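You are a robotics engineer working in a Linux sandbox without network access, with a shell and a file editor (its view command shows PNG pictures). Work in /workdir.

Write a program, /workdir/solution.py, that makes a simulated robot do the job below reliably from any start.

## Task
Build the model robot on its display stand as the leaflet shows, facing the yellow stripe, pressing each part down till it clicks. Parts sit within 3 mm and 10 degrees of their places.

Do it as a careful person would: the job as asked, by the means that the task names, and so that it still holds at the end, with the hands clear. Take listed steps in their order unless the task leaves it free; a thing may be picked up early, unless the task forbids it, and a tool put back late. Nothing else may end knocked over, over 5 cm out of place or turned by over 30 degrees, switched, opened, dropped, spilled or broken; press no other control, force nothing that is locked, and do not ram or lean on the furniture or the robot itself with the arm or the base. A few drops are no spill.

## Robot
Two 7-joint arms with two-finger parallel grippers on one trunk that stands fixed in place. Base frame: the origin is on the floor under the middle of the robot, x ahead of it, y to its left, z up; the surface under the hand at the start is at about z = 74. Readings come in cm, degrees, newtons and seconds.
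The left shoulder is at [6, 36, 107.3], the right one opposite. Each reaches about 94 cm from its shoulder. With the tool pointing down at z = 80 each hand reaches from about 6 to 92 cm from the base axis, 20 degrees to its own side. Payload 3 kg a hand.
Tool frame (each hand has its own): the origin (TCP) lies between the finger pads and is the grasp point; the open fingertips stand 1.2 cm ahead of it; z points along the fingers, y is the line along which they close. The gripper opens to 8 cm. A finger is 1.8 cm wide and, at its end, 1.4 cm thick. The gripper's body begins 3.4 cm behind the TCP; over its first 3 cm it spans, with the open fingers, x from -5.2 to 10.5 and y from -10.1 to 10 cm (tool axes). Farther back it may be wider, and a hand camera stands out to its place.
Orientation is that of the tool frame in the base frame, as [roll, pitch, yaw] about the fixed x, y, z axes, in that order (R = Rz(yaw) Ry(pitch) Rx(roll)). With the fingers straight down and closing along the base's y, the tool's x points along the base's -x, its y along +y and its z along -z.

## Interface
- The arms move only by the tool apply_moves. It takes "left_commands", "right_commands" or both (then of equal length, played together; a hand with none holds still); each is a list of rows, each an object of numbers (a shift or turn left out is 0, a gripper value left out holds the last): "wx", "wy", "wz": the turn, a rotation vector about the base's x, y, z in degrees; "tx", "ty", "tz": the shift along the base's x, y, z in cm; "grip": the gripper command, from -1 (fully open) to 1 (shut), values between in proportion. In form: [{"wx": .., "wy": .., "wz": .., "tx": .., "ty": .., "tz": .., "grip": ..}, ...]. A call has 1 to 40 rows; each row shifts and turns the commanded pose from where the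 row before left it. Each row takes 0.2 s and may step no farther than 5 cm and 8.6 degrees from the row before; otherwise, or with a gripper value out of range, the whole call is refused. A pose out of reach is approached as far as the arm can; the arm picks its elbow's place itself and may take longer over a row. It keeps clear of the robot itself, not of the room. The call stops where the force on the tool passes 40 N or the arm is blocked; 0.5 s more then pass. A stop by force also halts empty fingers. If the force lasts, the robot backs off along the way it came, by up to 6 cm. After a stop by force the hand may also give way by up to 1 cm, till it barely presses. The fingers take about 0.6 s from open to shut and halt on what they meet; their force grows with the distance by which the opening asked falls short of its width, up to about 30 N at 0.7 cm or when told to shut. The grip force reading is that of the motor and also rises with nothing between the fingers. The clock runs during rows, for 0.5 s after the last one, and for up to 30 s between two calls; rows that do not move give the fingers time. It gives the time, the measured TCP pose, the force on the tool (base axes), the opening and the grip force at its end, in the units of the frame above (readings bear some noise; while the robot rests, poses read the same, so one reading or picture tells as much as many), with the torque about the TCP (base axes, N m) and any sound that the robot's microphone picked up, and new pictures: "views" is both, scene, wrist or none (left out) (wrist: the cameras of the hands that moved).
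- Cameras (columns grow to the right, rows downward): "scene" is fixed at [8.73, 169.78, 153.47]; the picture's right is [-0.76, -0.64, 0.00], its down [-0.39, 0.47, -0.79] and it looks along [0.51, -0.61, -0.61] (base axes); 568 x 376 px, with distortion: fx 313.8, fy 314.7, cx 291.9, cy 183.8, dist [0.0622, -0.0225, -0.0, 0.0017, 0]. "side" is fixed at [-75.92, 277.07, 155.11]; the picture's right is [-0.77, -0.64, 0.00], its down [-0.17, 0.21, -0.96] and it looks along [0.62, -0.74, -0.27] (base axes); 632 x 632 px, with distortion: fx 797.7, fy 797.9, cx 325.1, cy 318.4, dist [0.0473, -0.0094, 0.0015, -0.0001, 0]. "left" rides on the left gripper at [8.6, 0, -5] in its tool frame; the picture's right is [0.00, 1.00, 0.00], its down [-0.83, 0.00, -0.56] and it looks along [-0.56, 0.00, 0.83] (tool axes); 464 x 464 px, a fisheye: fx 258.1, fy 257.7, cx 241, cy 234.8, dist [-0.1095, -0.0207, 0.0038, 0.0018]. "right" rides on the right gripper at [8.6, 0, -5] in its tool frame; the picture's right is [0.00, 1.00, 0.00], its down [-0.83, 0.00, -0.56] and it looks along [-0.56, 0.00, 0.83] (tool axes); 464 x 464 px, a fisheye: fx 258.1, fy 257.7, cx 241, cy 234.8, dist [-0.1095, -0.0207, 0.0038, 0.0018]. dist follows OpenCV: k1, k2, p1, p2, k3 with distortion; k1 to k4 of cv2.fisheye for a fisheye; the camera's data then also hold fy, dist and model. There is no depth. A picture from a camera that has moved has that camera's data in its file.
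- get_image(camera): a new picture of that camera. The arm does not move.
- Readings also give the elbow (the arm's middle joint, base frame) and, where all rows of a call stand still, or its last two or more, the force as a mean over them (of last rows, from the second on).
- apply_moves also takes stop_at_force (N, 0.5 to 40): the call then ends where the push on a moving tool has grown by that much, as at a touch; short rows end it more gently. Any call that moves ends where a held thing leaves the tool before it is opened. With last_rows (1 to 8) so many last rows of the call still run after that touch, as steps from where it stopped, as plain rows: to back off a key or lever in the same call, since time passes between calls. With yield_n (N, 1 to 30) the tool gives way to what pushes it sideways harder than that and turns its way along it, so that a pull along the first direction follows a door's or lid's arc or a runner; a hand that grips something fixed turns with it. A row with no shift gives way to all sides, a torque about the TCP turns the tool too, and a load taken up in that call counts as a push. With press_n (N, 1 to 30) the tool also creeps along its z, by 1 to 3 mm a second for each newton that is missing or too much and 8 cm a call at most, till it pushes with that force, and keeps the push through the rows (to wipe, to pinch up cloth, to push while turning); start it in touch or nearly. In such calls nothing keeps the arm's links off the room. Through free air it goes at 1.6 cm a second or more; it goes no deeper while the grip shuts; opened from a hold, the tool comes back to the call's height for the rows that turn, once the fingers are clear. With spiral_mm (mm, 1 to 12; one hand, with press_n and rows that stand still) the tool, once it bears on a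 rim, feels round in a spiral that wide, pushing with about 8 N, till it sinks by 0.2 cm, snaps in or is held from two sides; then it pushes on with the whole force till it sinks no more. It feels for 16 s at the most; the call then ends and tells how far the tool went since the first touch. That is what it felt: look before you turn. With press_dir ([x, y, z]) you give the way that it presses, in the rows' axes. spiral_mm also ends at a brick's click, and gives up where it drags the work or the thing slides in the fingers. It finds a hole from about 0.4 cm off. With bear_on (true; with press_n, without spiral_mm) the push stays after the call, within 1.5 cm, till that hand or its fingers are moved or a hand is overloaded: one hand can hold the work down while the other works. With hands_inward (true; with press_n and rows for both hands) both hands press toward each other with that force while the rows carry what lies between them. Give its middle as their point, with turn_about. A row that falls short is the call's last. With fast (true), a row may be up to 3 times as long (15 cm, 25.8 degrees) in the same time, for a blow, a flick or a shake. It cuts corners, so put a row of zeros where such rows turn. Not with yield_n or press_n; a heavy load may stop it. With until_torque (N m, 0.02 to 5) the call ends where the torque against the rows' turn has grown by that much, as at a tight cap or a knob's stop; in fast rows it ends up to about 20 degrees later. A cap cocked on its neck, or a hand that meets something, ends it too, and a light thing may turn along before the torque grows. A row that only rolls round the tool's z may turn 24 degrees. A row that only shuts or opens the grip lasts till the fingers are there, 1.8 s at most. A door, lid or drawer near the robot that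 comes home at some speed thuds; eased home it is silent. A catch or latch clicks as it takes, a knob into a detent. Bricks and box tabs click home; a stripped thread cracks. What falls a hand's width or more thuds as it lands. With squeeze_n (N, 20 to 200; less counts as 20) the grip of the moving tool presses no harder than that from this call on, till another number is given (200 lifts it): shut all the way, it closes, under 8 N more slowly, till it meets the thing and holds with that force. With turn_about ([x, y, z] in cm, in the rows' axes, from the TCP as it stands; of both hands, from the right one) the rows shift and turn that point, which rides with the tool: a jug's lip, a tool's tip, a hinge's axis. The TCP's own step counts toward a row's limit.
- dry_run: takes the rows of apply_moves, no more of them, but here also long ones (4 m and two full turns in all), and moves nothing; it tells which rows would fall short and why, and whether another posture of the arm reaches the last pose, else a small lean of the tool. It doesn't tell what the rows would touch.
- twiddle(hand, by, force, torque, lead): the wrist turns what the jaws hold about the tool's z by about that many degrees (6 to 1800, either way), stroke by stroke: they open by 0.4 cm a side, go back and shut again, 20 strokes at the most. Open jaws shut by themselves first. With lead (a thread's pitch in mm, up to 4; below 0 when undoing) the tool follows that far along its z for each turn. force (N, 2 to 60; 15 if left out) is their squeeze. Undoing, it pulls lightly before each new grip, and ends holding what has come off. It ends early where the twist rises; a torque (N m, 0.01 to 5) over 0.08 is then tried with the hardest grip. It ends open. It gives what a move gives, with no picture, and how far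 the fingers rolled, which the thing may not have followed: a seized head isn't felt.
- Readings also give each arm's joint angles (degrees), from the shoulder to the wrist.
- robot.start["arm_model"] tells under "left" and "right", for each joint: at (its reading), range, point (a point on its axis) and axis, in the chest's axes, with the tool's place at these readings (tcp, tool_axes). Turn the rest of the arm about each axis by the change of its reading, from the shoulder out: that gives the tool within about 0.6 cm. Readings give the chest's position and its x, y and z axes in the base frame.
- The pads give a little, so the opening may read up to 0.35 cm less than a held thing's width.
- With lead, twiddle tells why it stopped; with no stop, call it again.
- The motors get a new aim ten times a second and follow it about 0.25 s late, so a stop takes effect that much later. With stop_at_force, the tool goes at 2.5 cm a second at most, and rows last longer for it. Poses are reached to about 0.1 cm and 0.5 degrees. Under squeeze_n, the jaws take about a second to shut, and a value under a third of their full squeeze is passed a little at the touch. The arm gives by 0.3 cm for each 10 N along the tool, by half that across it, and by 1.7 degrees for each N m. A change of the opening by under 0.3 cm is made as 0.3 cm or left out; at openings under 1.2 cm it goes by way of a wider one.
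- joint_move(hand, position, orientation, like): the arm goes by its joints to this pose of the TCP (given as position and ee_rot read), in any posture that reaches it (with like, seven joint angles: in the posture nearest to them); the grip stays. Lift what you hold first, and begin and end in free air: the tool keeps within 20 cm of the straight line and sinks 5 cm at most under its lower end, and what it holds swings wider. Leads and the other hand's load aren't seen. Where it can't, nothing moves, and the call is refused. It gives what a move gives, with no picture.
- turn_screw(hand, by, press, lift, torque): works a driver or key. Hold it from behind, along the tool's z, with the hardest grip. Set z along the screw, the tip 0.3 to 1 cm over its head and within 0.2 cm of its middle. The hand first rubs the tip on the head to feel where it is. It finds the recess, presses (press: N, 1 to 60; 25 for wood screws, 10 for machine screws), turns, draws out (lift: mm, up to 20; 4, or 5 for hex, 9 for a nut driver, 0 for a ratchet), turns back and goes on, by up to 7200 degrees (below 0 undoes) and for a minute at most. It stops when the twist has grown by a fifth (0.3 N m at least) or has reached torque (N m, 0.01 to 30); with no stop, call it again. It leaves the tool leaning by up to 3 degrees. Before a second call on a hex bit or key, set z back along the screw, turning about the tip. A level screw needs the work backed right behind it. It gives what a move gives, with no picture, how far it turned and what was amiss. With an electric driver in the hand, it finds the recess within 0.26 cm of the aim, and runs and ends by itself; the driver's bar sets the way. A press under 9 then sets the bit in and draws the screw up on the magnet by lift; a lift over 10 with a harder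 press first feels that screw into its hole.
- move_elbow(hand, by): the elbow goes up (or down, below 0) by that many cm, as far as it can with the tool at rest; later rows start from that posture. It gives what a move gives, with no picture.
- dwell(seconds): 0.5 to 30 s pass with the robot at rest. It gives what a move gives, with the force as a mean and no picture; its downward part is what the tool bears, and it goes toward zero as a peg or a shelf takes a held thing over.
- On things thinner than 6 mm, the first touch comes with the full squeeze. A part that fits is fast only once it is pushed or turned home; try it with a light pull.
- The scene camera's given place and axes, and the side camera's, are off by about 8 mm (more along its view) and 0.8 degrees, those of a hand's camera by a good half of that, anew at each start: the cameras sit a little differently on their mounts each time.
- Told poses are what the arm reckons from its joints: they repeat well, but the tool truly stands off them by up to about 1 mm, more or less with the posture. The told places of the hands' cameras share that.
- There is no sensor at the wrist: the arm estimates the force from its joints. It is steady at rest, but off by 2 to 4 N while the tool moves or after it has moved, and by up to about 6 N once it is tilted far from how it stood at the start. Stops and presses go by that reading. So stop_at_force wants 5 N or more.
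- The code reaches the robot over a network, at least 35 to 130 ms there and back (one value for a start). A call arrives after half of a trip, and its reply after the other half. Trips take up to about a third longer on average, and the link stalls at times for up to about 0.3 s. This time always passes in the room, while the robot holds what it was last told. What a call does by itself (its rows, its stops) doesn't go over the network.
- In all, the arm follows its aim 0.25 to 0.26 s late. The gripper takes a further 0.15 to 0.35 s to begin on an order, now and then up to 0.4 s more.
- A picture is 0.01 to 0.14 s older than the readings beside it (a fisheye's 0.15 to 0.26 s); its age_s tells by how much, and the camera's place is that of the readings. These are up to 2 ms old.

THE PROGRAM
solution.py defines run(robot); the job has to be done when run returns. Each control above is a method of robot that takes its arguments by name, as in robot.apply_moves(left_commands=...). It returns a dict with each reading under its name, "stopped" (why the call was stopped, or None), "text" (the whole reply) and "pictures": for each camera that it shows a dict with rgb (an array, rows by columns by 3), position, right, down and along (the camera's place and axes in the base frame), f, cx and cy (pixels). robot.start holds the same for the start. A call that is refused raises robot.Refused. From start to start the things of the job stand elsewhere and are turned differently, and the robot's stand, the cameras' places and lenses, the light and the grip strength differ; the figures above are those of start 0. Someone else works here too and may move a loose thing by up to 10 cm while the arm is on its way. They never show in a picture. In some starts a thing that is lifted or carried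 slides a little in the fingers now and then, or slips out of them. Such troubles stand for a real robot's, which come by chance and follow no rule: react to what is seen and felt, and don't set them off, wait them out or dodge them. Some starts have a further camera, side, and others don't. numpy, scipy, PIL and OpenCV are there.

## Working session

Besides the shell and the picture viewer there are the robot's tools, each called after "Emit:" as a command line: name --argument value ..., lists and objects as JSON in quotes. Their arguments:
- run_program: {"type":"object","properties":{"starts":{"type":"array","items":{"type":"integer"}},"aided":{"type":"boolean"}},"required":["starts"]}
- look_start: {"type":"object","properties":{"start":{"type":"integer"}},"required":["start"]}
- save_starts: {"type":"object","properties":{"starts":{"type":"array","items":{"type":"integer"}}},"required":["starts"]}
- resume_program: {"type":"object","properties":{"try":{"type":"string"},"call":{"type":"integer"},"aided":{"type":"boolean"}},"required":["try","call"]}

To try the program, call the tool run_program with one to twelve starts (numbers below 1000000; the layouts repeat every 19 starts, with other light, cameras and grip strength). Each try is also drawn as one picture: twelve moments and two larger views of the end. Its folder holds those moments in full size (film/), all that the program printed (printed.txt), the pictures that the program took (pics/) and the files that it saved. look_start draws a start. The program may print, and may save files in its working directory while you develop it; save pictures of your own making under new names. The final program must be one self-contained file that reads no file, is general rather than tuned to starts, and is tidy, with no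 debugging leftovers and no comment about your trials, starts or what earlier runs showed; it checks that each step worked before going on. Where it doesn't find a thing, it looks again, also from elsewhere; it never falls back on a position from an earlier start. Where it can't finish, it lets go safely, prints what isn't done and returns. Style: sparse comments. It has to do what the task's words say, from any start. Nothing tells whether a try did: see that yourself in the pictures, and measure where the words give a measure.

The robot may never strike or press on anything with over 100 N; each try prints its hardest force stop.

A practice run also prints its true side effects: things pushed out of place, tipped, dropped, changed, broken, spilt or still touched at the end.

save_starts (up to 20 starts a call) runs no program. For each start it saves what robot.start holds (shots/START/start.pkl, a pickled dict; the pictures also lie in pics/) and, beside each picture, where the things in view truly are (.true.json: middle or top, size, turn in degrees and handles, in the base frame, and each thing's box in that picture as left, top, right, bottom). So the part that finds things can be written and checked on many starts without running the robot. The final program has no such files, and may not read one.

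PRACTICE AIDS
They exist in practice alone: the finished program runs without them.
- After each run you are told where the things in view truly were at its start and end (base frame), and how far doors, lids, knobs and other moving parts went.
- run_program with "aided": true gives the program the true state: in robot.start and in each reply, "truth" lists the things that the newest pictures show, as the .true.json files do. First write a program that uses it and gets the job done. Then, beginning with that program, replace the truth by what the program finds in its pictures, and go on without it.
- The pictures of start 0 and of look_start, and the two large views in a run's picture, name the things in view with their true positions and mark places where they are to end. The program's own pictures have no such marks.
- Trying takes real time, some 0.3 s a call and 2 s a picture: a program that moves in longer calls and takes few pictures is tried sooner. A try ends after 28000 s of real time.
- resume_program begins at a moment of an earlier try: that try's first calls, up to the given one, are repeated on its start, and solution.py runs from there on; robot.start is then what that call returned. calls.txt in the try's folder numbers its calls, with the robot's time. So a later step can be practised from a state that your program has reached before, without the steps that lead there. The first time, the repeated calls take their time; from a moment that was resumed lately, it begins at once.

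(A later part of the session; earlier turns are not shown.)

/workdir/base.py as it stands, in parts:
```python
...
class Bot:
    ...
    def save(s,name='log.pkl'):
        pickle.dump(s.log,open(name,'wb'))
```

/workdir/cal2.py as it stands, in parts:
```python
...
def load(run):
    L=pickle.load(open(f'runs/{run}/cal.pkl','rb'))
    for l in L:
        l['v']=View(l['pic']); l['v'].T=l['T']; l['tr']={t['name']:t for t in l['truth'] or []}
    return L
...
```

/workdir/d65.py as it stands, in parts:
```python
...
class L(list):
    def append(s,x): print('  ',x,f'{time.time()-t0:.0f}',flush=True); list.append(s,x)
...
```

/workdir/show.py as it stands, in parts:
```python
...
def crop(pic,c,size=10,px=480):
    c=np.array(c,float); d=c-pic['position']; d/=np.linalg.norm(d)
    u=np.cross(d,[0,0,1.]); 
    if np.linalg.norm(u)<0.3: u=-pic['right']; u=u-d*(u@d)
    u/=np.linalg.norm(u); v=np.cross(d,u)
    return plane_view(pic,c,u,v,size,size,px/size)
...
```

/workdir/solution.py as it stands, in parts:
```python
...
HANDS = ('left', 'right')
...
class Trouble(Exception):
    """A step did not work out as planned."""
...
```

View /workdir/runs/035_start161/film.png

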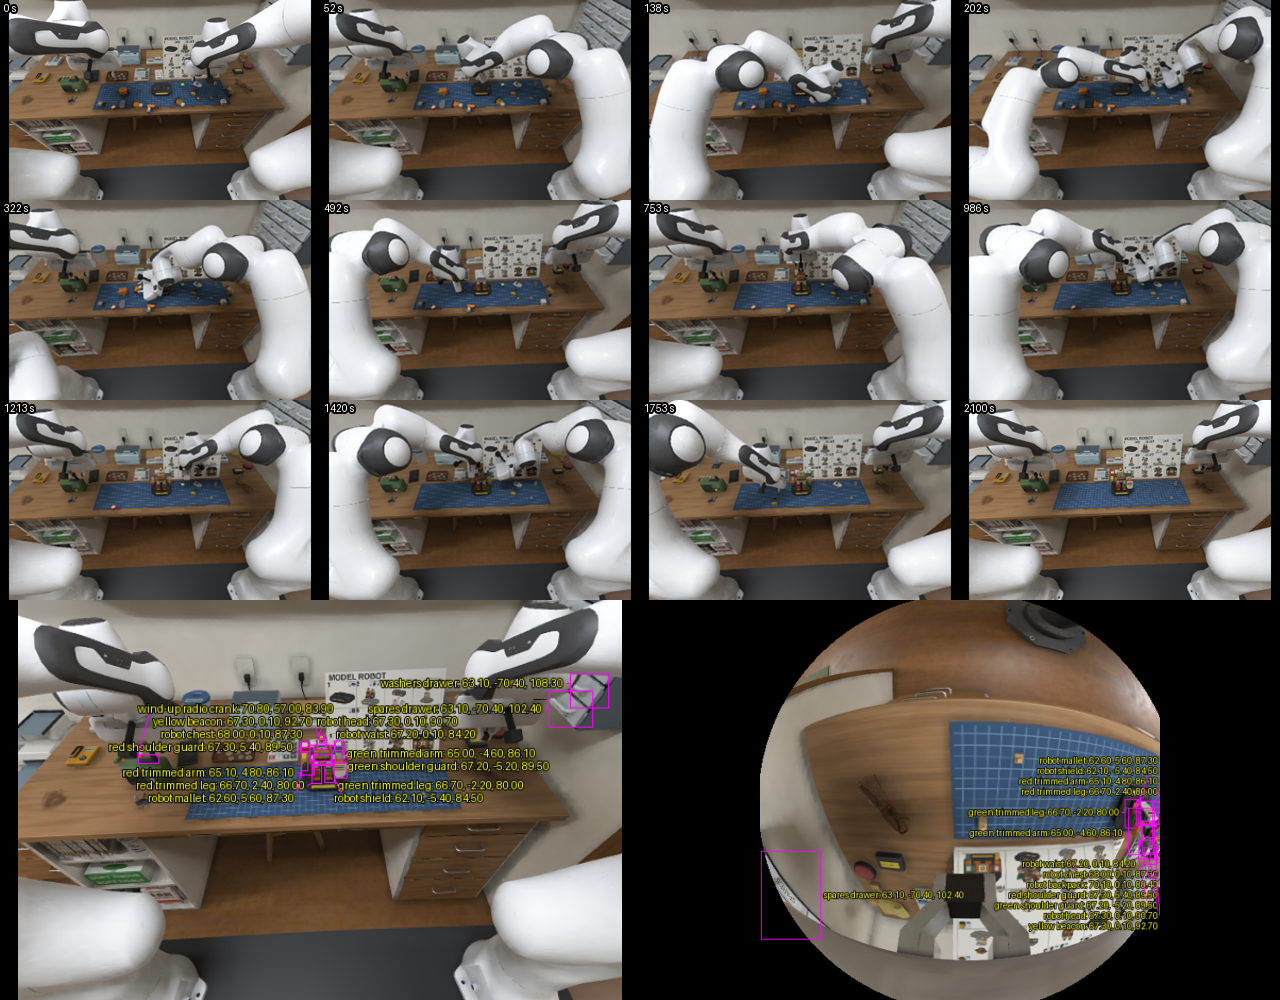

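```bash
cd /workdir && ls runs/035_start161/film runs/035_start161/pics | head -40; ls runs/035_start161/pics | wc -l; head -30 runs/035_start161/calls.txt; echo; cut -d' ' -f2- runs/035_start161/calls.txt | sed 's/[0-9.]*//g' | sort | uniq -c | sort -rn | head; cmp solution.py runs/035_start161/solution.py && echo same; grep -n "print(" solution.py; grep -n -i "spare\|decoy\|clutter" solution.py | head
```

```text
runs/035_start161/film:
00_0s.png
01_52s.png
02_138s.png
03_202s.png
04_322s.png
05_492s.png
06_753s.png
07_986s.png
08_1213s.png
09_1420s.png
10_1753s.png
11_2100s.png

runs/035_start161/pics:
000_left.json
000_left.png
000_right.json
000_right.png
000_scene.json
000_scene.png
000_side.json
000_side.png
001_left.json
001_left.png
007_left.json
007_left.png
010_left.json
010_left.png
015_left.json
015_left.png
018_left.json
018_left.png
023_left.json
023_left.png
026_left.json
026_left.png
030_left.json
030_left.png
036_right.json
370
1 0.1 s get_image
2 0.6 s dry_run
3 3.4 s apply_moves
4 3.7 s dry_run
5 8.1 s apply_moves
6 8.2 s get_image
7 8.9 s dry_run
8 12.7 s apply_moves
9 12.8 s get_image
10 13.4 s dry_run
11 20.3 s apply_moves
12 20.4 s get_image
13 21.0 s dry_run
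14 25.0 s apply_moves
15 25.1 s get_image
16 25.7 s dry_run
17 32.5 s apply_moves
18 32.6 s get_image
19 32.9 s dry_run
20 35.3 s apply_moves
21 35.4 s get_image
22 35.7 s dry_run
23 38.1 s apply_moves
24 38.2 s get_image
25 38.5 s dry_run
26 40.7 s apply_moves
27 41.0 s dry_run
28 46.0 s apply_moves
29 46.2 s get_image
30 46.8 s dry_run

    814  s apply_moves
    181  s get_image
    157  s dry_run
     15  s joint_move
      5  s move_elbow
same
2471:                print(f'While withdrawing: {trouble}.')
2480:            print(f'Looking again: {trouble}.')
2482:        print('Nothing is built: the stand and the mat could not be made out.')
2488:        print(f'Cannot go on: {trouble}.')
2491:    print('Not fitted: ' + ', '.join(missing) + '.' if missing else 'All parts are on the model.')
2493:        print(f'Not heard to click home: {len(builder.desk.built) - rig.clicks()} of the joints.')
1242:def find_clutter(views, mat):
1262:        self.parts, self.built, self.misses, self.clutter = {}, (), [], np.zeros((0, 2))
1264:        self.fixtures = joined(boxes(ROOM, mat), self.leaflet, find_posts(views, mat), find_clutter(views, mat))
1275:    def note_clutter(self, views):
1281:        self.clutter = places[taken, :2]
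1283:    def cluttered(self, points):
1284:        return cKDTree(self.clutter).query(points[:, :2], distance_upper_bound=.6)[0] < np.inf
1322:        doubt += .1 * (angle(np.vstack(ups), T[2, :3]).min() > 25) + .4 * self.cluttered(corners).mean()
1349:        sweep.trust[self.cluttered(sweep.places)] *= .6
1657:        moves = moves[level & ~desk.cluttered(foot + moves + shape.radius * unit(moves))]
```

```bash
cd /workdir && cat build.py | head -60; ls src; grep -n -i "slip\|Lost\|dropped" solution.py | head -40
```

```text
import re,sys,glob
files=sys.argv[1:] or sorted(glob.glob('src/[a-z]_*.py'))
out='\n\n'.join(re.sub(r'^from [a-z]_\w+ import \*\n+','',open(f).read(),flags=re.M) for f in files)
open('solution.py','w').write(out); print(len(out.splitlines()),'lines')
a_geo.py
b_shapes.py
c_vision.py
d_arm.py
e_desk.py
f_plan.py
g_bearings.py
h_push.py
i_job.py
41:class Lost(Trouble):
987:        self.load, self.mat, self.dropped = dict.fromkeys(HANDS), None, None
998:                self.dropped, self.load[hand] = self.part(hand), None
999:                raise Trouble(f'the {load.name} slipped out of the {hand} hand')
1981:            if self.rig.dropped is None and not isinstance(trouble, Moved):
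2077:        raise Lost(f'the {name} is nowhere to be seen')
2088:        raise Lost('the model no longer stands on the mat')
2424:        if rig.dropped is not None and name not in desk.built and not any(rig.load.values()):
2425:            desk.guess(name, rig.dropped)
2426:        rig.dropped = None
2457:            except Lost:
2461:        raise Lost(f'the {name} could not be fitted ({trouble})')
```

```bash
cd /workdir && sed -n 980,1030p solution.py; sed -n 2405,2493p solution.py; cat mk.py | head -80
```

```text
    def __init__(self, robot):
        self.robot, self.state, self.heard = robot, robot.start, ()
        chest = np.array(self.state['chest position'])
        self.chain = {hand: Chain(self.state['arm_model'][hand], chest) for hand in HANDS}
        self.mount = {hand: inv(self.told(hand)) @ camera_pose(self.state['pictures'][hand]) for hand in HANDS}
        self.fix, self.base, self.offset = ({hand: np.eye(4) for hand in HANDS} for _ in range(3))
        self.load, self.mat, self.dropped = dict.fromkeys(HANDS), None, None

    def call(self, control, **arguments):
        try:
            self.state = {**self.state, **getattr(self.robot, control)(**arguments)}
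        except self.robot.Refused as refusal:
            raise Trouble(f'{control} was refused: {refusal}')
        for sounds in re.findall('^heard.*', self.state['text'], re.MULTILINE):
            self.heard += tuple(re.findall('snap|pop', sounds))
        for hand, load in self.load.items():
            if load and self.width(hand) < max(load.width / 2 - .3, EMPTY):
                self.dropped, self.load[hand] = self.part(hand), None
                raise Trouble(f'the {load.name} slipped out of the {hand} hand')

    def clicks(self):
        """How many joints were heard to click home, less those heard to come apart."""
        return self.heard.count('snap') - self.heard.count('pop')

    def snapped(self, since):
        """Whether a joint has clicked home since then, other than one that had just come apart."""
        sounds = self.heard[len(since):]
        return sounds[:1] == ('snap',) or sounds.count('snap') > sounds.count('pop')

    def told(self, hand):
        R = Rotation.from_euler('xyz', self.state[hand + '_ee_rot'], degrees=True).as_matrix()
        return frame(R, self.state[hand + '_position'])

    def tool(self, hand):
        return self.offset[hand] @ self.told(hand)

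    def width(self, hand):
        return self.state[hand + '_gripper_width']

    def force(self, hand):
        return np.array(self.state[hand + '_force'])

    def joints(self, hand):
        return np.array(self.state[hand + '_joint angles'])

    def posture(self, hand):
        """The joint angles that the collision checks assume for the hand's pose, and how far the arm is off them."""
        q = self.chain[hand].inverse(self.told(hand)[None])[0][0]
        return q, np.abs(q - self.joints(hand)).max()

            doubts[joint] *= .4

    # the whole job

    def advance(self, name):
        """Takes the next step that brings a part toward its seat."""
        hand = next((hand for hand in HANDS if self.rig.load[hand]), None)
        if hand is None:
            return self.fetch(name)
        self.park(OTHER[hand])
        plan = self.planner(name).from_hand(hand)
        if not plan.step:
            return self.put_down(hand)
        with self.trying(hand, plan.tool):
            {'seat': self.seat, 'pass': self.hand_over, 'lay': self.lay}[plan.step](hand, plan)

    def recover(self, name, trouble, stuck):
        """Gets the hands clear after a step that failed, and finds out what has changed."""
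        rig, desk = self.rig, self.desk
        if rig.dropped is not None and name not in desk.built and not any(rig.load.values()):
            desk.guess(name, rig.dropped)
        rig.dropped = None
        for hand in sorted(HANDS, key=lambda hand: bool(rig.load[hand])):
            body = Boxes(*(a[None] for a in rig.standing(hand)))
            if gaps(body, joined(desk.things(), rig.standing(OTHER[hand])))[0] < 1.5 or isinstance(trouble, Moved):
                if rig.load[hand]:
                    rig.line(hand, raised(rig.tool(hand), 3.5), stop_at_force=15)
                else:
                    self.back_off(hand)
        for hand in sorted(HANDS, key=lambda hand: bool(rig.load[hand])) if stuck else ():
            with suppress(NoWay):
                self.park(hand)
        if isinstance(trouble, Moved):
            self.find_stand()
        for hand in HANDS:
            if isinstance(trouble, Unsure) and rig.load[hand]:
                self.park(OTHER[hand])
                self.put_down(hand)

    def add(self, name):
        """Gets one part from where it lies to its seat, and makes sure that it holds."""
        self.shunned, trouble, blocked = [], None, 0
        for _ in range(40):
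            try:
                blocked = blocked + 1 if isinstance(trouble, NoWay) else 0
                if trouble:
                    self.recover(name, trouble, blocked > 5)
                trouble = None
                if name not in self.desk.built:
                    self.advance(name)
                if name in self.desk.built:
                    return self.secure(name)
            except Lost:
                raise
            except (Trouble, ValueError) as error:
                trouble = error
        raise Lost(f'the {name} could not be fitted ({trouble})')

    def withdraw(self):
        """Sets down whatever is still held and takes both hands clear."""
        for hand in 2 * sorted(HANDS, key=lambda hand: bool(self.rig.load[hand])):
            try:
                if self.rig.load[hand]:
                    self.put_down(hand)
                self.park(hand)
            except (Trouble, ValueError) as trouble:
                print(f'While withdrawing: {trouble}.')


def run(robot):
    rig, builder = Rig(robot), None
    for _ in range(3):
        try:
            builder = builder or Builder(rig)
        except (Trouble, ValueError) as trouble:
            print(f'Looking again: {trouble}.')
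    if builder is None:
        print('Nothing is built: the stand and the mat could not be made out.')
        return
    try:
        for name in SEATS:
            builder.add(name)
    except Exception as trouble:
        print(f'Cannot go on: {trouble}.')
    builder.withdraw()
    missing = [name for name in SEATS if name not in builder.desk.built]
    print('Not fitted: ' + ', '.join(missing) + '.' if missing else 'All parts are on the model.')
    if rig.clicks() < len(builder.desk.built):
        print(f'Not heard to click home: {len(builder.desk.built) - rig.clicks()} of the joints.')
# mk.py            : dev build;   mk.py RUN CALL [parts] : dev build that resumes (prints the call to resume at)
import sys,glob,pickle,os
files=sorted(glob.glob('src/[a-z]_*.py'))+['dev_log.py']
if len(sys.argv)>1:
    S=pickle.load(open(glob.glob(f'runs/{sys.argv[1]}*')[0]+'/states.pkl','rb')); call=max(c for c in S if c<=int(sys.argv[2]))
    open('/tmp/resume.py','w').write(f'RESUME=({call},{S[call]!r},{sys.argv[3] if len(sys.argv)>3 else 13})\n'); files.append('/tmp/resume.py'); print('resume at',call)
files+=sys.argv[4:]
os.system('python3 build.py '+' '.join(files))
```

```bash
cd /workdir && python3 -c "
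from PIL import Image
import glob
a=Image.open('runs/035_start161/film/00_0s.png'); b=Image.open('runs/035_start161/film/11_2100s.png')
print(a.size)
fs=sorted(glob.glob('runs/035_start161/pics/*.png'), key=lambda f:int(f.split('/')[-1].split('_')[0]))
print(fs[-6:])
r0=Image.open('runs/035_start161/pics/000_right.png').convert('RGB')
W=Image.new('RGB',(1500,1100))
w,h=a.size
box=(int(w*.25),int(h*.25),int(w*.78),int(h*.62))
W.paste(a.crop(box).resize((750,350),Image.LANCZOS),(0,0)); W.paste(b.crop(box).resize((750,350),Image.LANCZOS),(750,0))
W.paste(r0.resize((750,750),Image.LANCZOS),(0,350)); W.paste(Image.open(fs[-1]).convert('RGB').resize((750,750),Image.LANCZOS),(750,350))
W.save('/tmp/check161.png')
"
```

```text
(640, 400)
['runs/035_start161/pics/1172_left.png', 'runs/035_start161/pics/1179_left.png', 'runs/035_start161/pics/1180_right.png', 'runs/035_start161/pics/1189_left.png', 'runs/035_start161/pics/1190_right.png', 'runs/035_start161/pics/1193_left.png']
```

View /tmp/check161.png

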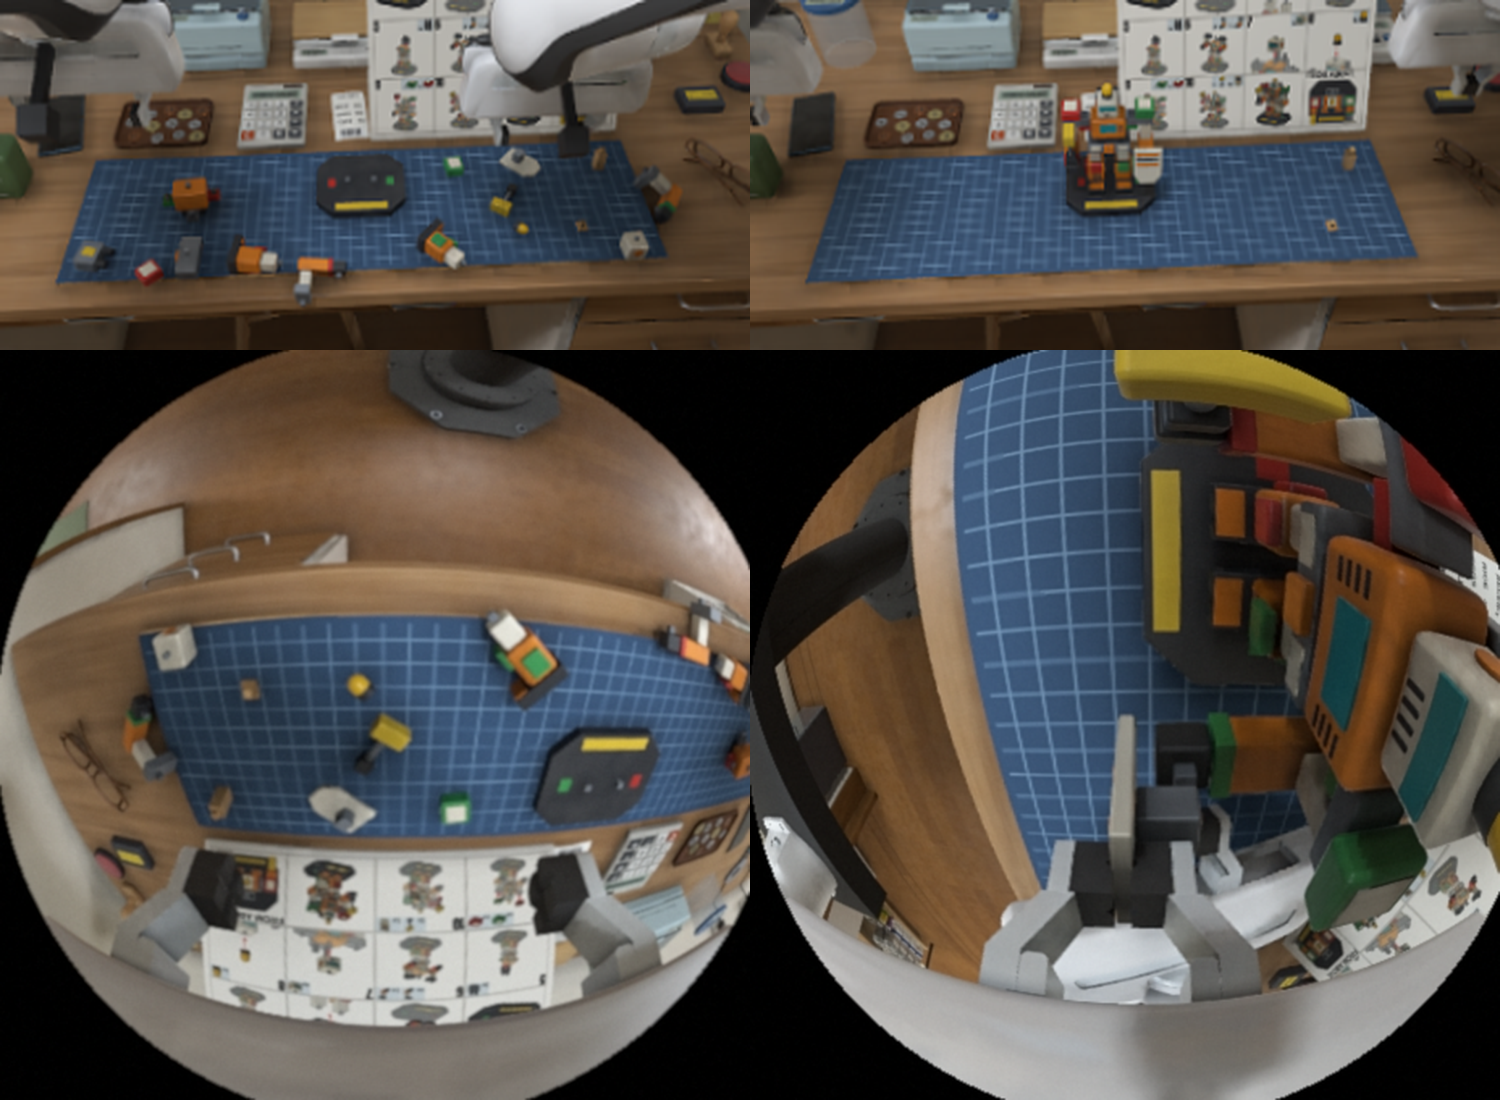

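```bash
cd /workdir && grep -h -o -i "heard[^|]*" runs/034_start*/printed.txt runs/029_start*/printed.txt runs/027_start*/printed.txt | sed 's/[0-9.]\+/N/g' | cut -c1-140 | sort | uniq -c | sort -rn | head -20; grep -n "rig.heard\|self.heard" solution.py; sed -n 1965,1990p solution.py; cat dev_log.py | head -60
```

```text
982:        self.robot, self.state, self.heard = robot, robot.start, ()
995:            self.heard += tuple(re.findall('snap|pop', sounds))
1003:        return self.heard.count('snap') - self.heard.count('pop')
1007:        sounds = self.heard[len(since):]
1927:        self.top, self.heard = rig.tool(hand)[2, 3], rig.heard
1944:            if force[hand][2] > newtons or sunk > depth or rig.heard != self.heard or strayed:
2267:        idle, heard = rig.force(hand), rig.heard
2270:            if rig.heard == heard and (brace or lever(name) < UNBRACED):
2273:            if rig.heard != heard or name not in SNUG or rig.load[hand] and self.off_seat(hand)[2] < SUNK:
2295:            if -.42 < height < top - (.16 if name in SNUG else .33) and rig.heard == push.heard:
2300:            if height < 0 or rig.heard != push.heard:
2393:            if rig.heard.count('pop') > self.pops:
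2394:                self.pops = rig.heard.count('pop')
    def __init__(self, rig):
        self.rig, self.shunned, self.surveys = rig, [], 0
        self.doubts, self.pops = {}, 0  # how much each joint is suspected of being loose; how many came apart
        self.desk, self.parks, views = get_bearings(rig)
        self.sort_out(views, 0)
        self.desk.note_clutter(views)

    def planner(self, name):
        return Planner(self.rig, self.desk, name, self.parks, self.shunned)

    @contextmanager
    def trying(self, hand, tool):
        """Makes later plans shun a tool pose at which a step fails."""
        try:
            yield
        except Trouble as trouble:
            if self.rig.dropped is None and not isinstance(trouble, Moved):
                self.shunned.append((hand, tool))
            raise

    # moving about

    def move(self, hand, goal):
        self.rig.travel(hand, goal, self.desk.obstacles())

    def park(self, hand):
import pickle,time,traceback
NAME={'green trimmed leg':'green leg','red trimmed leg':'red leg','green trimmed arm':'green arm','red trimmed arm':'red arm','green shoulder guard':'green guard','red shoulder guard':'red guard','robot waist':'waist','robot chest':'chest','robot backpack':'backpack','robot head':'head','yellow beacon':'beacon','robot shield':'shield','robot mallet':'mallet','display stand':'stand'}
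np.set_printoptions(precision=2,suppress=True,linewidth=200)
class Dev: limit=3600; troubles=0; log=open('trace.txt','w'); calls=0; looks=[]; truth={}; rig=None; builder=None; states={}; likes=[]
def note(*a): print(f'[{Dev.calls}]',*a,file=Dev.log,flush=True)
def six(D): x=untwist(D); return np.r_[x[:3],np.degrees(x[3:])]
def wrap(cls,name,after=None,before=None):
    f=getattr(cls,name) if not isinstance(cls,dict) else cls[name]
    def g(*a,**k):
        b=before(*a,**k) if before else None
        r=f(*a,**k)
        if after: after(r,b,*a,**k)
        return r
    if isinstance(cls,dict): cls[name]=g
    else: setattr(cls,name,g)
def _call(r,b,rig,control,**k):
    Dev.rig=rig; s=rig.state
    old=Dev.truth.get('stand')
    for t in s.get('truth') or (): Dev.truth[NAME.get(t['name'],t['name'])]=t
    new=Dev.truth.get('stand'); yaw=lambda t:[v for k,v in t.items() if 'turn' in k or 'yaw' in k][0]
    if old and (norm(np.subtract(old['centre'],new['centre']))>.25 or abs(yaw(old)-yaw(new))>1.5): note('   STAND MOVED',old['centre'],yaw(old),new['centre'],yaw(new),control,[a for a in k if 'comm' in a])
    if control=='move_elbow': note('   elbow',k['hand'],round(b[0]),'->',round(rig.posture(k['hand'])[1]),'tool',np.round(apart(b[1],rig.told(k['hand'])),2),f"{s['t']-b[2]:.0f}s")
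    if s['t']>Dev.limit or Dev.troubles>14: raise SystemError('dev limit')
    if s['stopped']: note('   STOP',s['stopped'].split(';')[0][11:90],[rig.force(h).round() for h in HANDS if h+'_commands' in k])
    for line in s['text'].splitlines():
        if line.startswith('heard'): note('   ',line)
wrap(Rig,'call',_call,lambda rig,control,**k:control=='move_elbow' and (rig.posture(k['hand'])[1],rig.told(k['hand']),rig.state['t']))
def _look(view,b,rig,hand):
    d=Dev.builder and getattr(Dev.builder,'desk',None)
    view.number=len(Dev.looks)
    ok,png=cv2.imencode('.png',rig.state['pictures'][hand]['rgb'])
    Dev.looks.append(dict(call=Dev.calls,hand=hand,png=png,pic={k:v for k,v in rig.state['pictures'][hand].items() if k!='rgb'},pose=view.pose,tools={h:rig.tool(h) for h in HANDS},told={h:rig.told(h) for h in HANDS},
        joints={h:rig.joints(h) for h in HANDS},widths={h:rig.width(h) for h in HANDS},load={h:rig.load[h] and tuple(rig.load[h]) for h in HANDS},truth=rig.state.get('truth'),
        stand=d and d.stand,built=d and d.built,parts=d and dict(d.parts),mat=rig.mat,raw=rig.base[hand]@view.told@rig.fix[hand]))
wrap(Rig,'look',_look)
def _nudge(r,b,rig,shifts,count=1):
    P=Dev.push
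    if count==1: Dev.rungs.append(' '.join(f"{rig.tool(h)[2,3]-Dev.tops[h]:.2f}|"+','.join(f'{c:.0f}' for c in rig.force(h)-P.idle[h]) for h in P.idle))
wrap(Rig,'nudge',_nudge)
def _b0(P,*a,**k):
    Dev.push=P; Dev.rungs=[]; Dev.tops={h:P.rig.tool(h)[2,3] for h in HANDS}
def _bear(r,b,P,n,*a,**k):
    rig,h=P.rig,P.hand; d=Dev.builder.desk; L=rig.load[h]
    at=(inv(d.seat(L.name))@rig.part(h))[:3,3] if L else (inv(d.stand)@rig.tool(h))[:3,3]
    note('   bear',round(n),'at',at,'F',(rig.force(h)-P.idle[h]).round(),', '.join(rig.heard[len(P.heard):]),'n',len(Dev.rungs))
    if n>20: note('      rungs',' ; '.join(Dev.rungs))
wrap(Push,'bear',_bear,_b0)
wrap(Builder,'ready_brace',lambda r,b,B,hand,name,tool:r and note('  brace',r.sense,r.pose[:3,3],r.pose[:3,2].round(1),round(float(r.cost),1),'look',len(Dev.looks)-1,'off',round(B.rig.posture(OTHER[hand])[1])))
def _rec(B,name,t,stuck):
    if not isinstance(t,Trouble): note(' ERROR',''.join(traceback.format_exception(t))[-700:]); Dev.troubles+=4
wrap(Builder,'recover',None,_rec)
wrap(globals(),'likeness',lambda r,b,*a,**k:Dev.likes.append(round(float(r.quality),2)))
def _ins0(B,hand,views,extra=()): Dev.likes=[]; return B.rig.load[hand].pose
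def _ins(r,b,B,hand,views,extra=()):
    L=B.rig.load[hand]; D=L.pose@inv(b); c=b[:3,3]
    note('   inspect',hand,[v.number for v in (*views,*extra)],'socket',apply(D,c)-c,'rot',six(D)[3:].round(1),Dev.likes)
    for v in views: Dev.looks[v.number]['held']=(L.name,B.rig.part(hand))
wrap(Builder,'inspect',_ins,_ins0)
def _fs0(B,*a): Dev.likes=[]; return B.desk.stand
def _fs(r,b,B,view,hand):
```

```bash
cd /workdir && cat runs/0{23,27,29,34}_start*/trace.txt | grep -o "heard.*" | sed 's/[0-9.]\+/N/g' | cut -c1-160 | sort | uniq -c | sort -rn | head -30; grep -n "self.heard\|self.dropped\|Not heard" src/*.py
```

```text
    610 heard: snap
     12 heard: snap, pop
      2 heard: pop
      1 heard: thud
      1 heard: snap, snap
src/d_arm.py:264:        self.robot, self.state, self.heard = robot, robot.start, ()
src/d_arm.py:269:        self.load, self.mat, self.dropped = dict.fromkeys(HANDS), None, None
src/d_arm.py:277:            self.heard += tuple(re.findall('snap|pop', sounds))
src/d_arm.py:280:                self.dropped, self.load[hand] = self.part(hand), None
src/d_arm.py:285:        return self.heard.count('snap') - self.heard.count('pop')
src/d_arm.py:289:        sounds = self.heard[len(since):]
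src/h_push.py:31:        self.top, self.heard = rig.tool(hand)[2, 3], rig.heard
src/h_push.py:48:            if force[hand][2] > newtons or sunk > depth or rig.heard != self.heard or strayed:
src/i_job.py:535:        print(f'Not heard to click home: {len(builder.desk.built) - rig.clicks()} of the joints.')
```

```bash
cd /workdir && cp solution.py solution_run035.py && python3 - <<'E'
p='src/d_arm.py'; s=open(p).read()
def rep(s,a,b):
    assert s.count(a)==1,a
    return s.replace(a,b)
s=rep(s,"self.load, self.mat, self.dropped = dict.fromkeys(HANDS), None, None","self.load, self.mat, self.dropped, self.mishaps = dict.fromkeys(HANDS), None, None, []")
s=rep(s,"""            self.heard += tuple(re.findall('snap|pop', sounds))
""","""            self.heard += tuple(re.findall('snap|pop', sounds))
            self.mishaps += ['a joint came apart'] * sounds.count('pop') + ['something thudded'] * sounds.count('thud')
""")
s=rep(s,"""                raise Trouble(f'the {load.name} slipped out of the {hand} hand')
""","""                self.mishaps.append(f'the {load.name} slipped out of the {hand} hand')
                raise Trouble(self.mishaps[-1])
""")
open(p,'w').write(s)
p='src/i_job.py'; s=open(p).read()
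s=s.rstrip('\n')+"""
    if rig.mishaps:
        print('On the way, ' + '; '.join(rig.mishaps) + '.')
"""
open(p,'w').write(s)
E
python3 build.py && diff solution_run035.py solution.py; python3 -c "import solution; print('imports')"; awk 'length>120' solution.py | wc -l
```

```text
2497 lines
987c987
<         self.load, self.mat, self.dropped = dict.fromkeys(HANDS), None, None
---
>         self.load, self.mat, self.dropped, self.mishaps = dict.fromkeys(HANDS), None, None, []
995a996
>             self.mishaps += ['a joint came apart'] * sounds.count('pop') + ['something thudded'] * sounds.count('thud')
999c1000,1001
<                 raise Trouble(f'the {load.name} slipped out of the {hand} hand')
---
>                 self.mishaps.append(f'the {load.name} slipped out of the {hand} hand')
>                 raise Trouble(self.mishaps[-1])
2493a2496,2497
>     if rig.mishaps:
>         print('On the way, ' + '; '.join(rig.mishaps) + '.')
imports
0
```

Emit:
run_program --starts '[162,163,164,165,166,167,168,169,170,171,172,173]' --aided false

```text
start 162: the program ran to its end; ended at 1666 s after 1013 calls; force stops 0; side effects: none; picture: runs/036_start162/film.png
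truly, at the start (base frame, cm): red trimmed leg middle [60.6, 21.8, 76.4], turned -19.0 degrees; green trimmed leg middle [50.0, -27.5, 75.9], turned -180.0 degrees; robot waist middle [74.0, 14.7, 76.0], turned 114.0 degrees; robot chest middle [64.8, 30.9, 77.3], turned 93.0 degrees; robot backpack middle [65.8, 38.9, 75.8], turned 114.0 degrees; red trimmed arm middle [55.1, -3.9, 76.7], turned 157.0 degrees; red shoulder guard middle [56.6, 9.1, 75.6], turned -73.0 degrees; green trimmed arm middle [64.7, -17.2, 76.2], turned -2.0 degrees; green shoulder guard middle [74.0, -15.6, 75.6], turned 158.0 degrees; robot head middle [50.4, -17.8, 76.1], turned 77.0 degrees; yellow beacon middle [73.6, -33.7, 75.5], turned -10.0 degrees; robot shield middle [64.8, -37.0, 75.9], turned -105.0 degrees; robot mallet middle [64.8, -26.5, 75.6], turned -67.0 degrees; wind-up radio crank middle [68.4, 51.5, 83.9], turned to -0.0 degrees (shut 0.0, open 360.0); wind-up radio mode switch middle [65.0, 52.6, 77.1], slid to 0.0 (shut 0.0, open 1.6); blue craft board middle [63.5, 0.0, 76.2], turned -90.0 degrees
truly, at the end (base frame, cm): red trimmed leg middle [66.7, 2.3, 80.0], turned -90.0 degrees; green trimmed leg middle [66.7, -2.3, 80.0], turned -89.0 degrees; robot waist middle [67.2, 0.0, 84.2], turned -90.0 degrees; robot chest middle [68.0, 0.0, 87.3], turned -90.0 degrees; robot backpack middle [70.1, 0.0, 88.3], turned -90.0 degrees; red trimmed arm middle [65.1, 4.7, 86.1], turned -89.0 degrees; red shoulder guard middle [67.3, 5.3, 89.5], turned -90.0 degrees; green trimmed arm middle [65.1, -4.6, 86.1], turned -91.0 degrees; green shoulder guard middle [67.2, -5.3, 89.5], turned -90.0 degrees; robot head middle [67.3, 0.0, 90.7], turned -90.0 degrees; yellow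 beacon middle [67.3, 0.0, 92.7], turned -157.0 degrees; robot shield middle [62.1, -5.4, 84.5], turned -92.0 degrees; robot mallet middle [62.6, 5.5, 87.3], turned -90.0 degrees; wind-up radio crank middle [68.4, 51.5, 83.9], turned to -0.0 degrees (shut 0.0, open 360.0); spares drawer middle [63.1, -70.4, 102.4], slid to 0.0 (shut 0.0, open 9.5); washers drawer middle [63.1, -70.4, 108.3], slid to 0.0 (shut 0.0, open 9.5)
truly, parts that move: wind-up radio crank turns from 0 (shut) to 360 (open) degrees: -0 at the start, -0 to -0 on the way, -0 at the end; wind-up radio mode switch slides from 0 (shut) to 16 (open) mm: 0 at the start, 0 to 0 on the way, 0 at the end; spares drawer slides from 0 (shut) to 95 (open) mm: 0 at the start, 0 to 0 on the way, 0 at the end; washers drawer slides from 0 (shut) to 95 (open) mm: 0 at the start, 0 to 0 on the way, 0 at the end; calculator plus button slides from 0 (shut) to 2 (open) mm: -0 at the start, -0 to -0 on the way, -0 at the end; calculator clear button slides from 0 (shut) to 2 (open) mm: -0 at the start, -0 to -0 on the way, -0 at the end; calculator zero button slides from 0 (shut) to 2 (open) mm: -0 at the start, -0 to -0 on the way, -0 at the end; calculator equals button slides from 0 (shut) to 2 (open) mm: -0 at the start, -0 to -0 on the way, -0 at the end
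All parts are on the model.

start 163: the program ran to its end; ended at 1764 s after 1015 calls; force stops 0; side effects: none; picture: runs/036_start163/film.png
truly, at the start (base frame, cm): red trimmed leg middle [54.5, 1.9, 75.4], turned 140.0 degrees; green trimmed leg middle [57.5, -22.8, 76.3], turned 50.0 degrees; robot waist middle [76.1, 3.1, 76.0], turned 34.0 degrees; robot chest middle [74.0, 22.5, 77.3], turned -100.0 degrees; robot backpack middle [58.9, 31.5, 75.8], turned -8.0 degrees; red trimmed arm middle [58.5, -14.0, 76.7], turned 138.0 degrees; red shoulder guard middle [61.3, 7.2, 75.6], turned 47.0 degrees; green trimmed arm middle [58.9, -46.1, 76.2], turned 38.0 degrees; green shoulder guard middle [69.2, -36.1, 75.6], turned -113.0 degrees; robot head middle [79.4, -21.7, 76.4], turned -6.0 degrees; yellow beacon middle [82.3, -44.4, 74.9], turned 54.0 degrees; robot shield middle [55.7, -34.9, 75.8], turned -57.0 degrees; robot mallet middle [78.8, -51.5, 75.6], turned 69.0 degrees; wind-up radio crank middle [73.8, 42.1, 83.9], turned to -0.0 degrees (shut 0.0, open 360.0); blue craft board middle [68.5, -10.0, 76.2], turned -90.0 degrees; calculator clear button middle [84.1, 9.1, 75.6], slid to -0.0 (shut 0.0, open 0.2)
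truly, at the end (base frame, cm): red trimmed leg middle [71.7, -7.6, 80.0], turned -90.0 degrees; green trimmed leg middle [71.7, -12.2, 80.0], turned -90.0 degrees; robot waist middle [72.2, -9.9, 84.2], turned -90.0 degrees; robot chest middle [73.0, -9.9, 87.3], turned -90.0 degrees; robot backpack middle [75.1, -9.9, 88.3], turned -90.0 degrees; red trimmed arm middle [70.1, -5.3, 86.1], turned -90.0 degrees; red shoulder guard middle [72.2, -4.6, 89.5], turned 91.0 degrees; green trimmed arm middle [70.1, -14.6, 86.1], turned -89.0 degrees; green shoulder guard middle [72.3, -15.2, 89.5], turned -90.0 degrees; robot head middle [72.3, -9.9, 90.8], turned -90.0 degrees; yellow beacon middle [72.2, -9.9, 92.7], turned -83.0 degrees; robot shield middle [67.2, -15.5, 84.5], turned -89.0 degrees; robot mallet middle [67.5, -4.5, 87.3], turned -89.0 degrees; wind-up radio crank middle [73.8, 42.1, 83.9], turned to -0.0 degrees (shut 0.0, open 360.0); spares drawer middle [68.1, -80.4, 102.4], slid to 0.0 (shut 0.0, open 9.5); folded glasses middle [64.3, -64.9, 76.1], turned 36.0 degrees
truly, parts that move: wind-up radio crank turns from 0 (shut) to 360 (open) degrees: -0 at the start, -0 to -0 on the way, -0 at the end; calculator clear button slides from 0 (shut) to 2 (open) mm: -0 at the start, -0 to -0 on the way, -0 at the end; spares drawer slides from 0 (shut) to 95 (open) mm: 0 at the start, 0 to 0 on the way, 0 at the end; washers drawer slides from 0 (shut) to 95 (open) mm: 0 at the start, 0 to 0 on the way, 0 at the end; calculator plus button slides from 0 (shut) to 2 (open) mm: -0 at the start, -0 to -0 on the way, -0 at the end; calculator zero button slides from 0 (shut) to 2 (open) mm: -0 at the start, -0 to -0 on the way, -0 at the end; calculator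 equals button slides from 0 (shut) to 2 (open) mm: -0 at the start, -0 to -0 on the way, -0 at the end; wind-up radio mode switch slides from 0 (shut) to 16 (open) mm: 0 at the start, 0 to 0 on the way, 0 at the end
All parts are on the model.

start 164: the program ran to its end; ended at 1520 s after 935 calls; force stops 0; side effects: none; picture: runs/036_start164/film.png
truly, at the start (base frame, cm): red trimmed leg middle [60.0, 0.4, 76.4], turned -140.0 degrees; green trimmed leg middle [55.8, -12.7, 76.2], turned -180.0 degrees; robot waist middle [68.6, 20.3, 76.0], turned 93.0 degrees; robot chest middle [78.2, 18.7, 77.3], turned -71.0 degrees; robot backpack middle [57.9, 36.5, 75.8], turned -123.0 degrees; red trimmed arm middle [77.1, 29.7, 76.7], turned 172.0 degrees; red shoulder guard middle [60.0, 19.3, 75.6], turned -85.0 degrees; green trimmed arm middle [62.3, -32.2, 76.2], turned 102.0 degrees; green shoulder guard middle [79.6, -40.8, 75.6], turned -173.0 degrees; robot head middle [65.1, -46.1, 76.4], turned -49.0 degrees; yellow beacon middle [76.7, -23.1, 75.5], turned 80.0 degrees; robot shield middle [75.0, -33.8, 75.9], turned -34.0 degrees; robot mallet middle [78.6, -19.4, 75.6], turned -154.0 degrees; blue craft board middle [68.5, -5.0, 76.2], turned -90.0 degrees; display stand middle [72.0, -5.0, 75.8], turned -90.0 degrees; robot leaflet middle [92.9, -28.0, 87.3], turned -90.0 degrees
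truly, at the end (base frame, cm): red trimmed leg middle [71.7, -2.6, 80.0], turned -89.0 degrees; green trimmed leg middle [71.7, -7.2, 80.0], turned -90.0 degrees; robot waist middle [72.2, -4.9, 84.2], turned -90.0 degrees; robot chest middle [73.0, -4.9, 87.3], turned -90.0 degrees; robot backpack middle [75.1, -4.9, 88.4], turned -90.0 degrees; red trimmed arm middle [70.1, -0.2, 86.1], turned -89.0 degrees; red shoulder guard middle [72.3, 0.4, 89.5], turned -90.0 degrees; green trimmed arm middle [70.1, -9.6, 86.1], turned -89.0 degrees; green shoulder guard middle [72.3, -10.2, 89.5], turned -89.0 degrees; robot head middle [72.3, -4.9, 90.7], turned -89.0 degrees; yellow beacon middle [72.3, -4.9, 92.7], turned -169.0 degrees; robot shield middle [67.2, -10.4, 84.5], turned -89.0 degrees; robot mallet middle [67.6, 0.6, 87.3], turned -90.0 degrees; wind-up radio crank middle [76.2, 49.7, 83.9], turned to -0.0 degrees (shut 0.0, open 360.0); spares drawer middle [68.1, -75.4, 102.4], slid to 0.0 (shut 0.0, open 9.5); washers drawer middle [68.1, -75.4, 108.3], slid to 0.0 (shut 0.0, open 9.5)
truly, parts that move: spares drawer slides from 0 (shut) to 95 (open) mm: 0 at the start, 0 to 0 on the way, 0 at the end; washers drawer slides from 0 (shut) to 95 (open) mm: 0 at the start, 0 to 0 on the way, 0 at the end; cells drawer slides from 0 (shut) to 95 (open) mm: -0 at the start, -0 to -0 on the way, -0 at the end; calculator plus button slides from 0 (shut) to 2 (open) mm: -0 at the start, -0 to -0 on the way, -0 at the end; calculator clear button slides from 0 (shut) to 2 (open) mm: -0 at the start, -0 to -0 on the way, -0 at the end; calculator zero button slides from 0 (shut) to 2 (open) mm: -0 at the start, -0 to -0 on the way, -0 at the end; calculator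 equals button slides from 0 (shut) to 2 (open) mm: -0 at the start, -0 to -0 on the way, -0 at the end; wind-up radio crank turns from 0 (shut) to 360 (open) degrees: -0 at the start, -0 to -0 on the way, -0 at the end
All parts are on the model.
On the way, a joint came apart.

start 165: the program ran to its end; ended at 1618 s after 962 calls; force stops 0; side effects: none; picture: runs/036_start165/film.png
truly, at the start (base frame, cm): red trimmed leg middle [62.5, -3.9, 76.4], turned 28.0 degrees; green trimmed leg middle [77.1, -33.3, 76.3], turned 42.0 degrees; robot waist middle [72.4, 23.7, 76.0], turned 23.0 degrees; robot chest middle [74.7, 15.1, 77.3], turned -86.0 degrees; robot backpack middle [61.9, 28.5, 75.8], turned 44.0 degrees; red trimmed arm middle [72.7, 2.7, 76.7], turned -114.0 degrees; red shoulder guard middle [62.8, 7.5, 75.6], turned 151.0 degrees; green trimmed arm middle [70.7, -24.2, 76.2], turned 130.0 degrees; green shoulder guard middle [62.0, -49.4, 75.6], turned 91.0 degrees; robot head middle [77.2, -44.2, 76.4], turned -115.0 degrees; yellow beacon middle [78.3, -25.1, 75.5], turned -38.0 degrees; robot shield middle [67.8, -52.4, 75.9], turned 36.0 degrees; robot mallet middle [62.4, -34.2, 75.6], turned 7.0 degrees; calculator clear button middle [84.1, 9.0, 75.6], slid to -0.0 (shut 0.0, open 0.2); wind-up radio crank middle [73.9, 45.8, 83.9], turned to -0.0 degrees (shut 0.0, open 360.0); calculator zero button middle [84.1, 6.3, 75.6], slid to -0.0 (shut 0.0, open 0.2)
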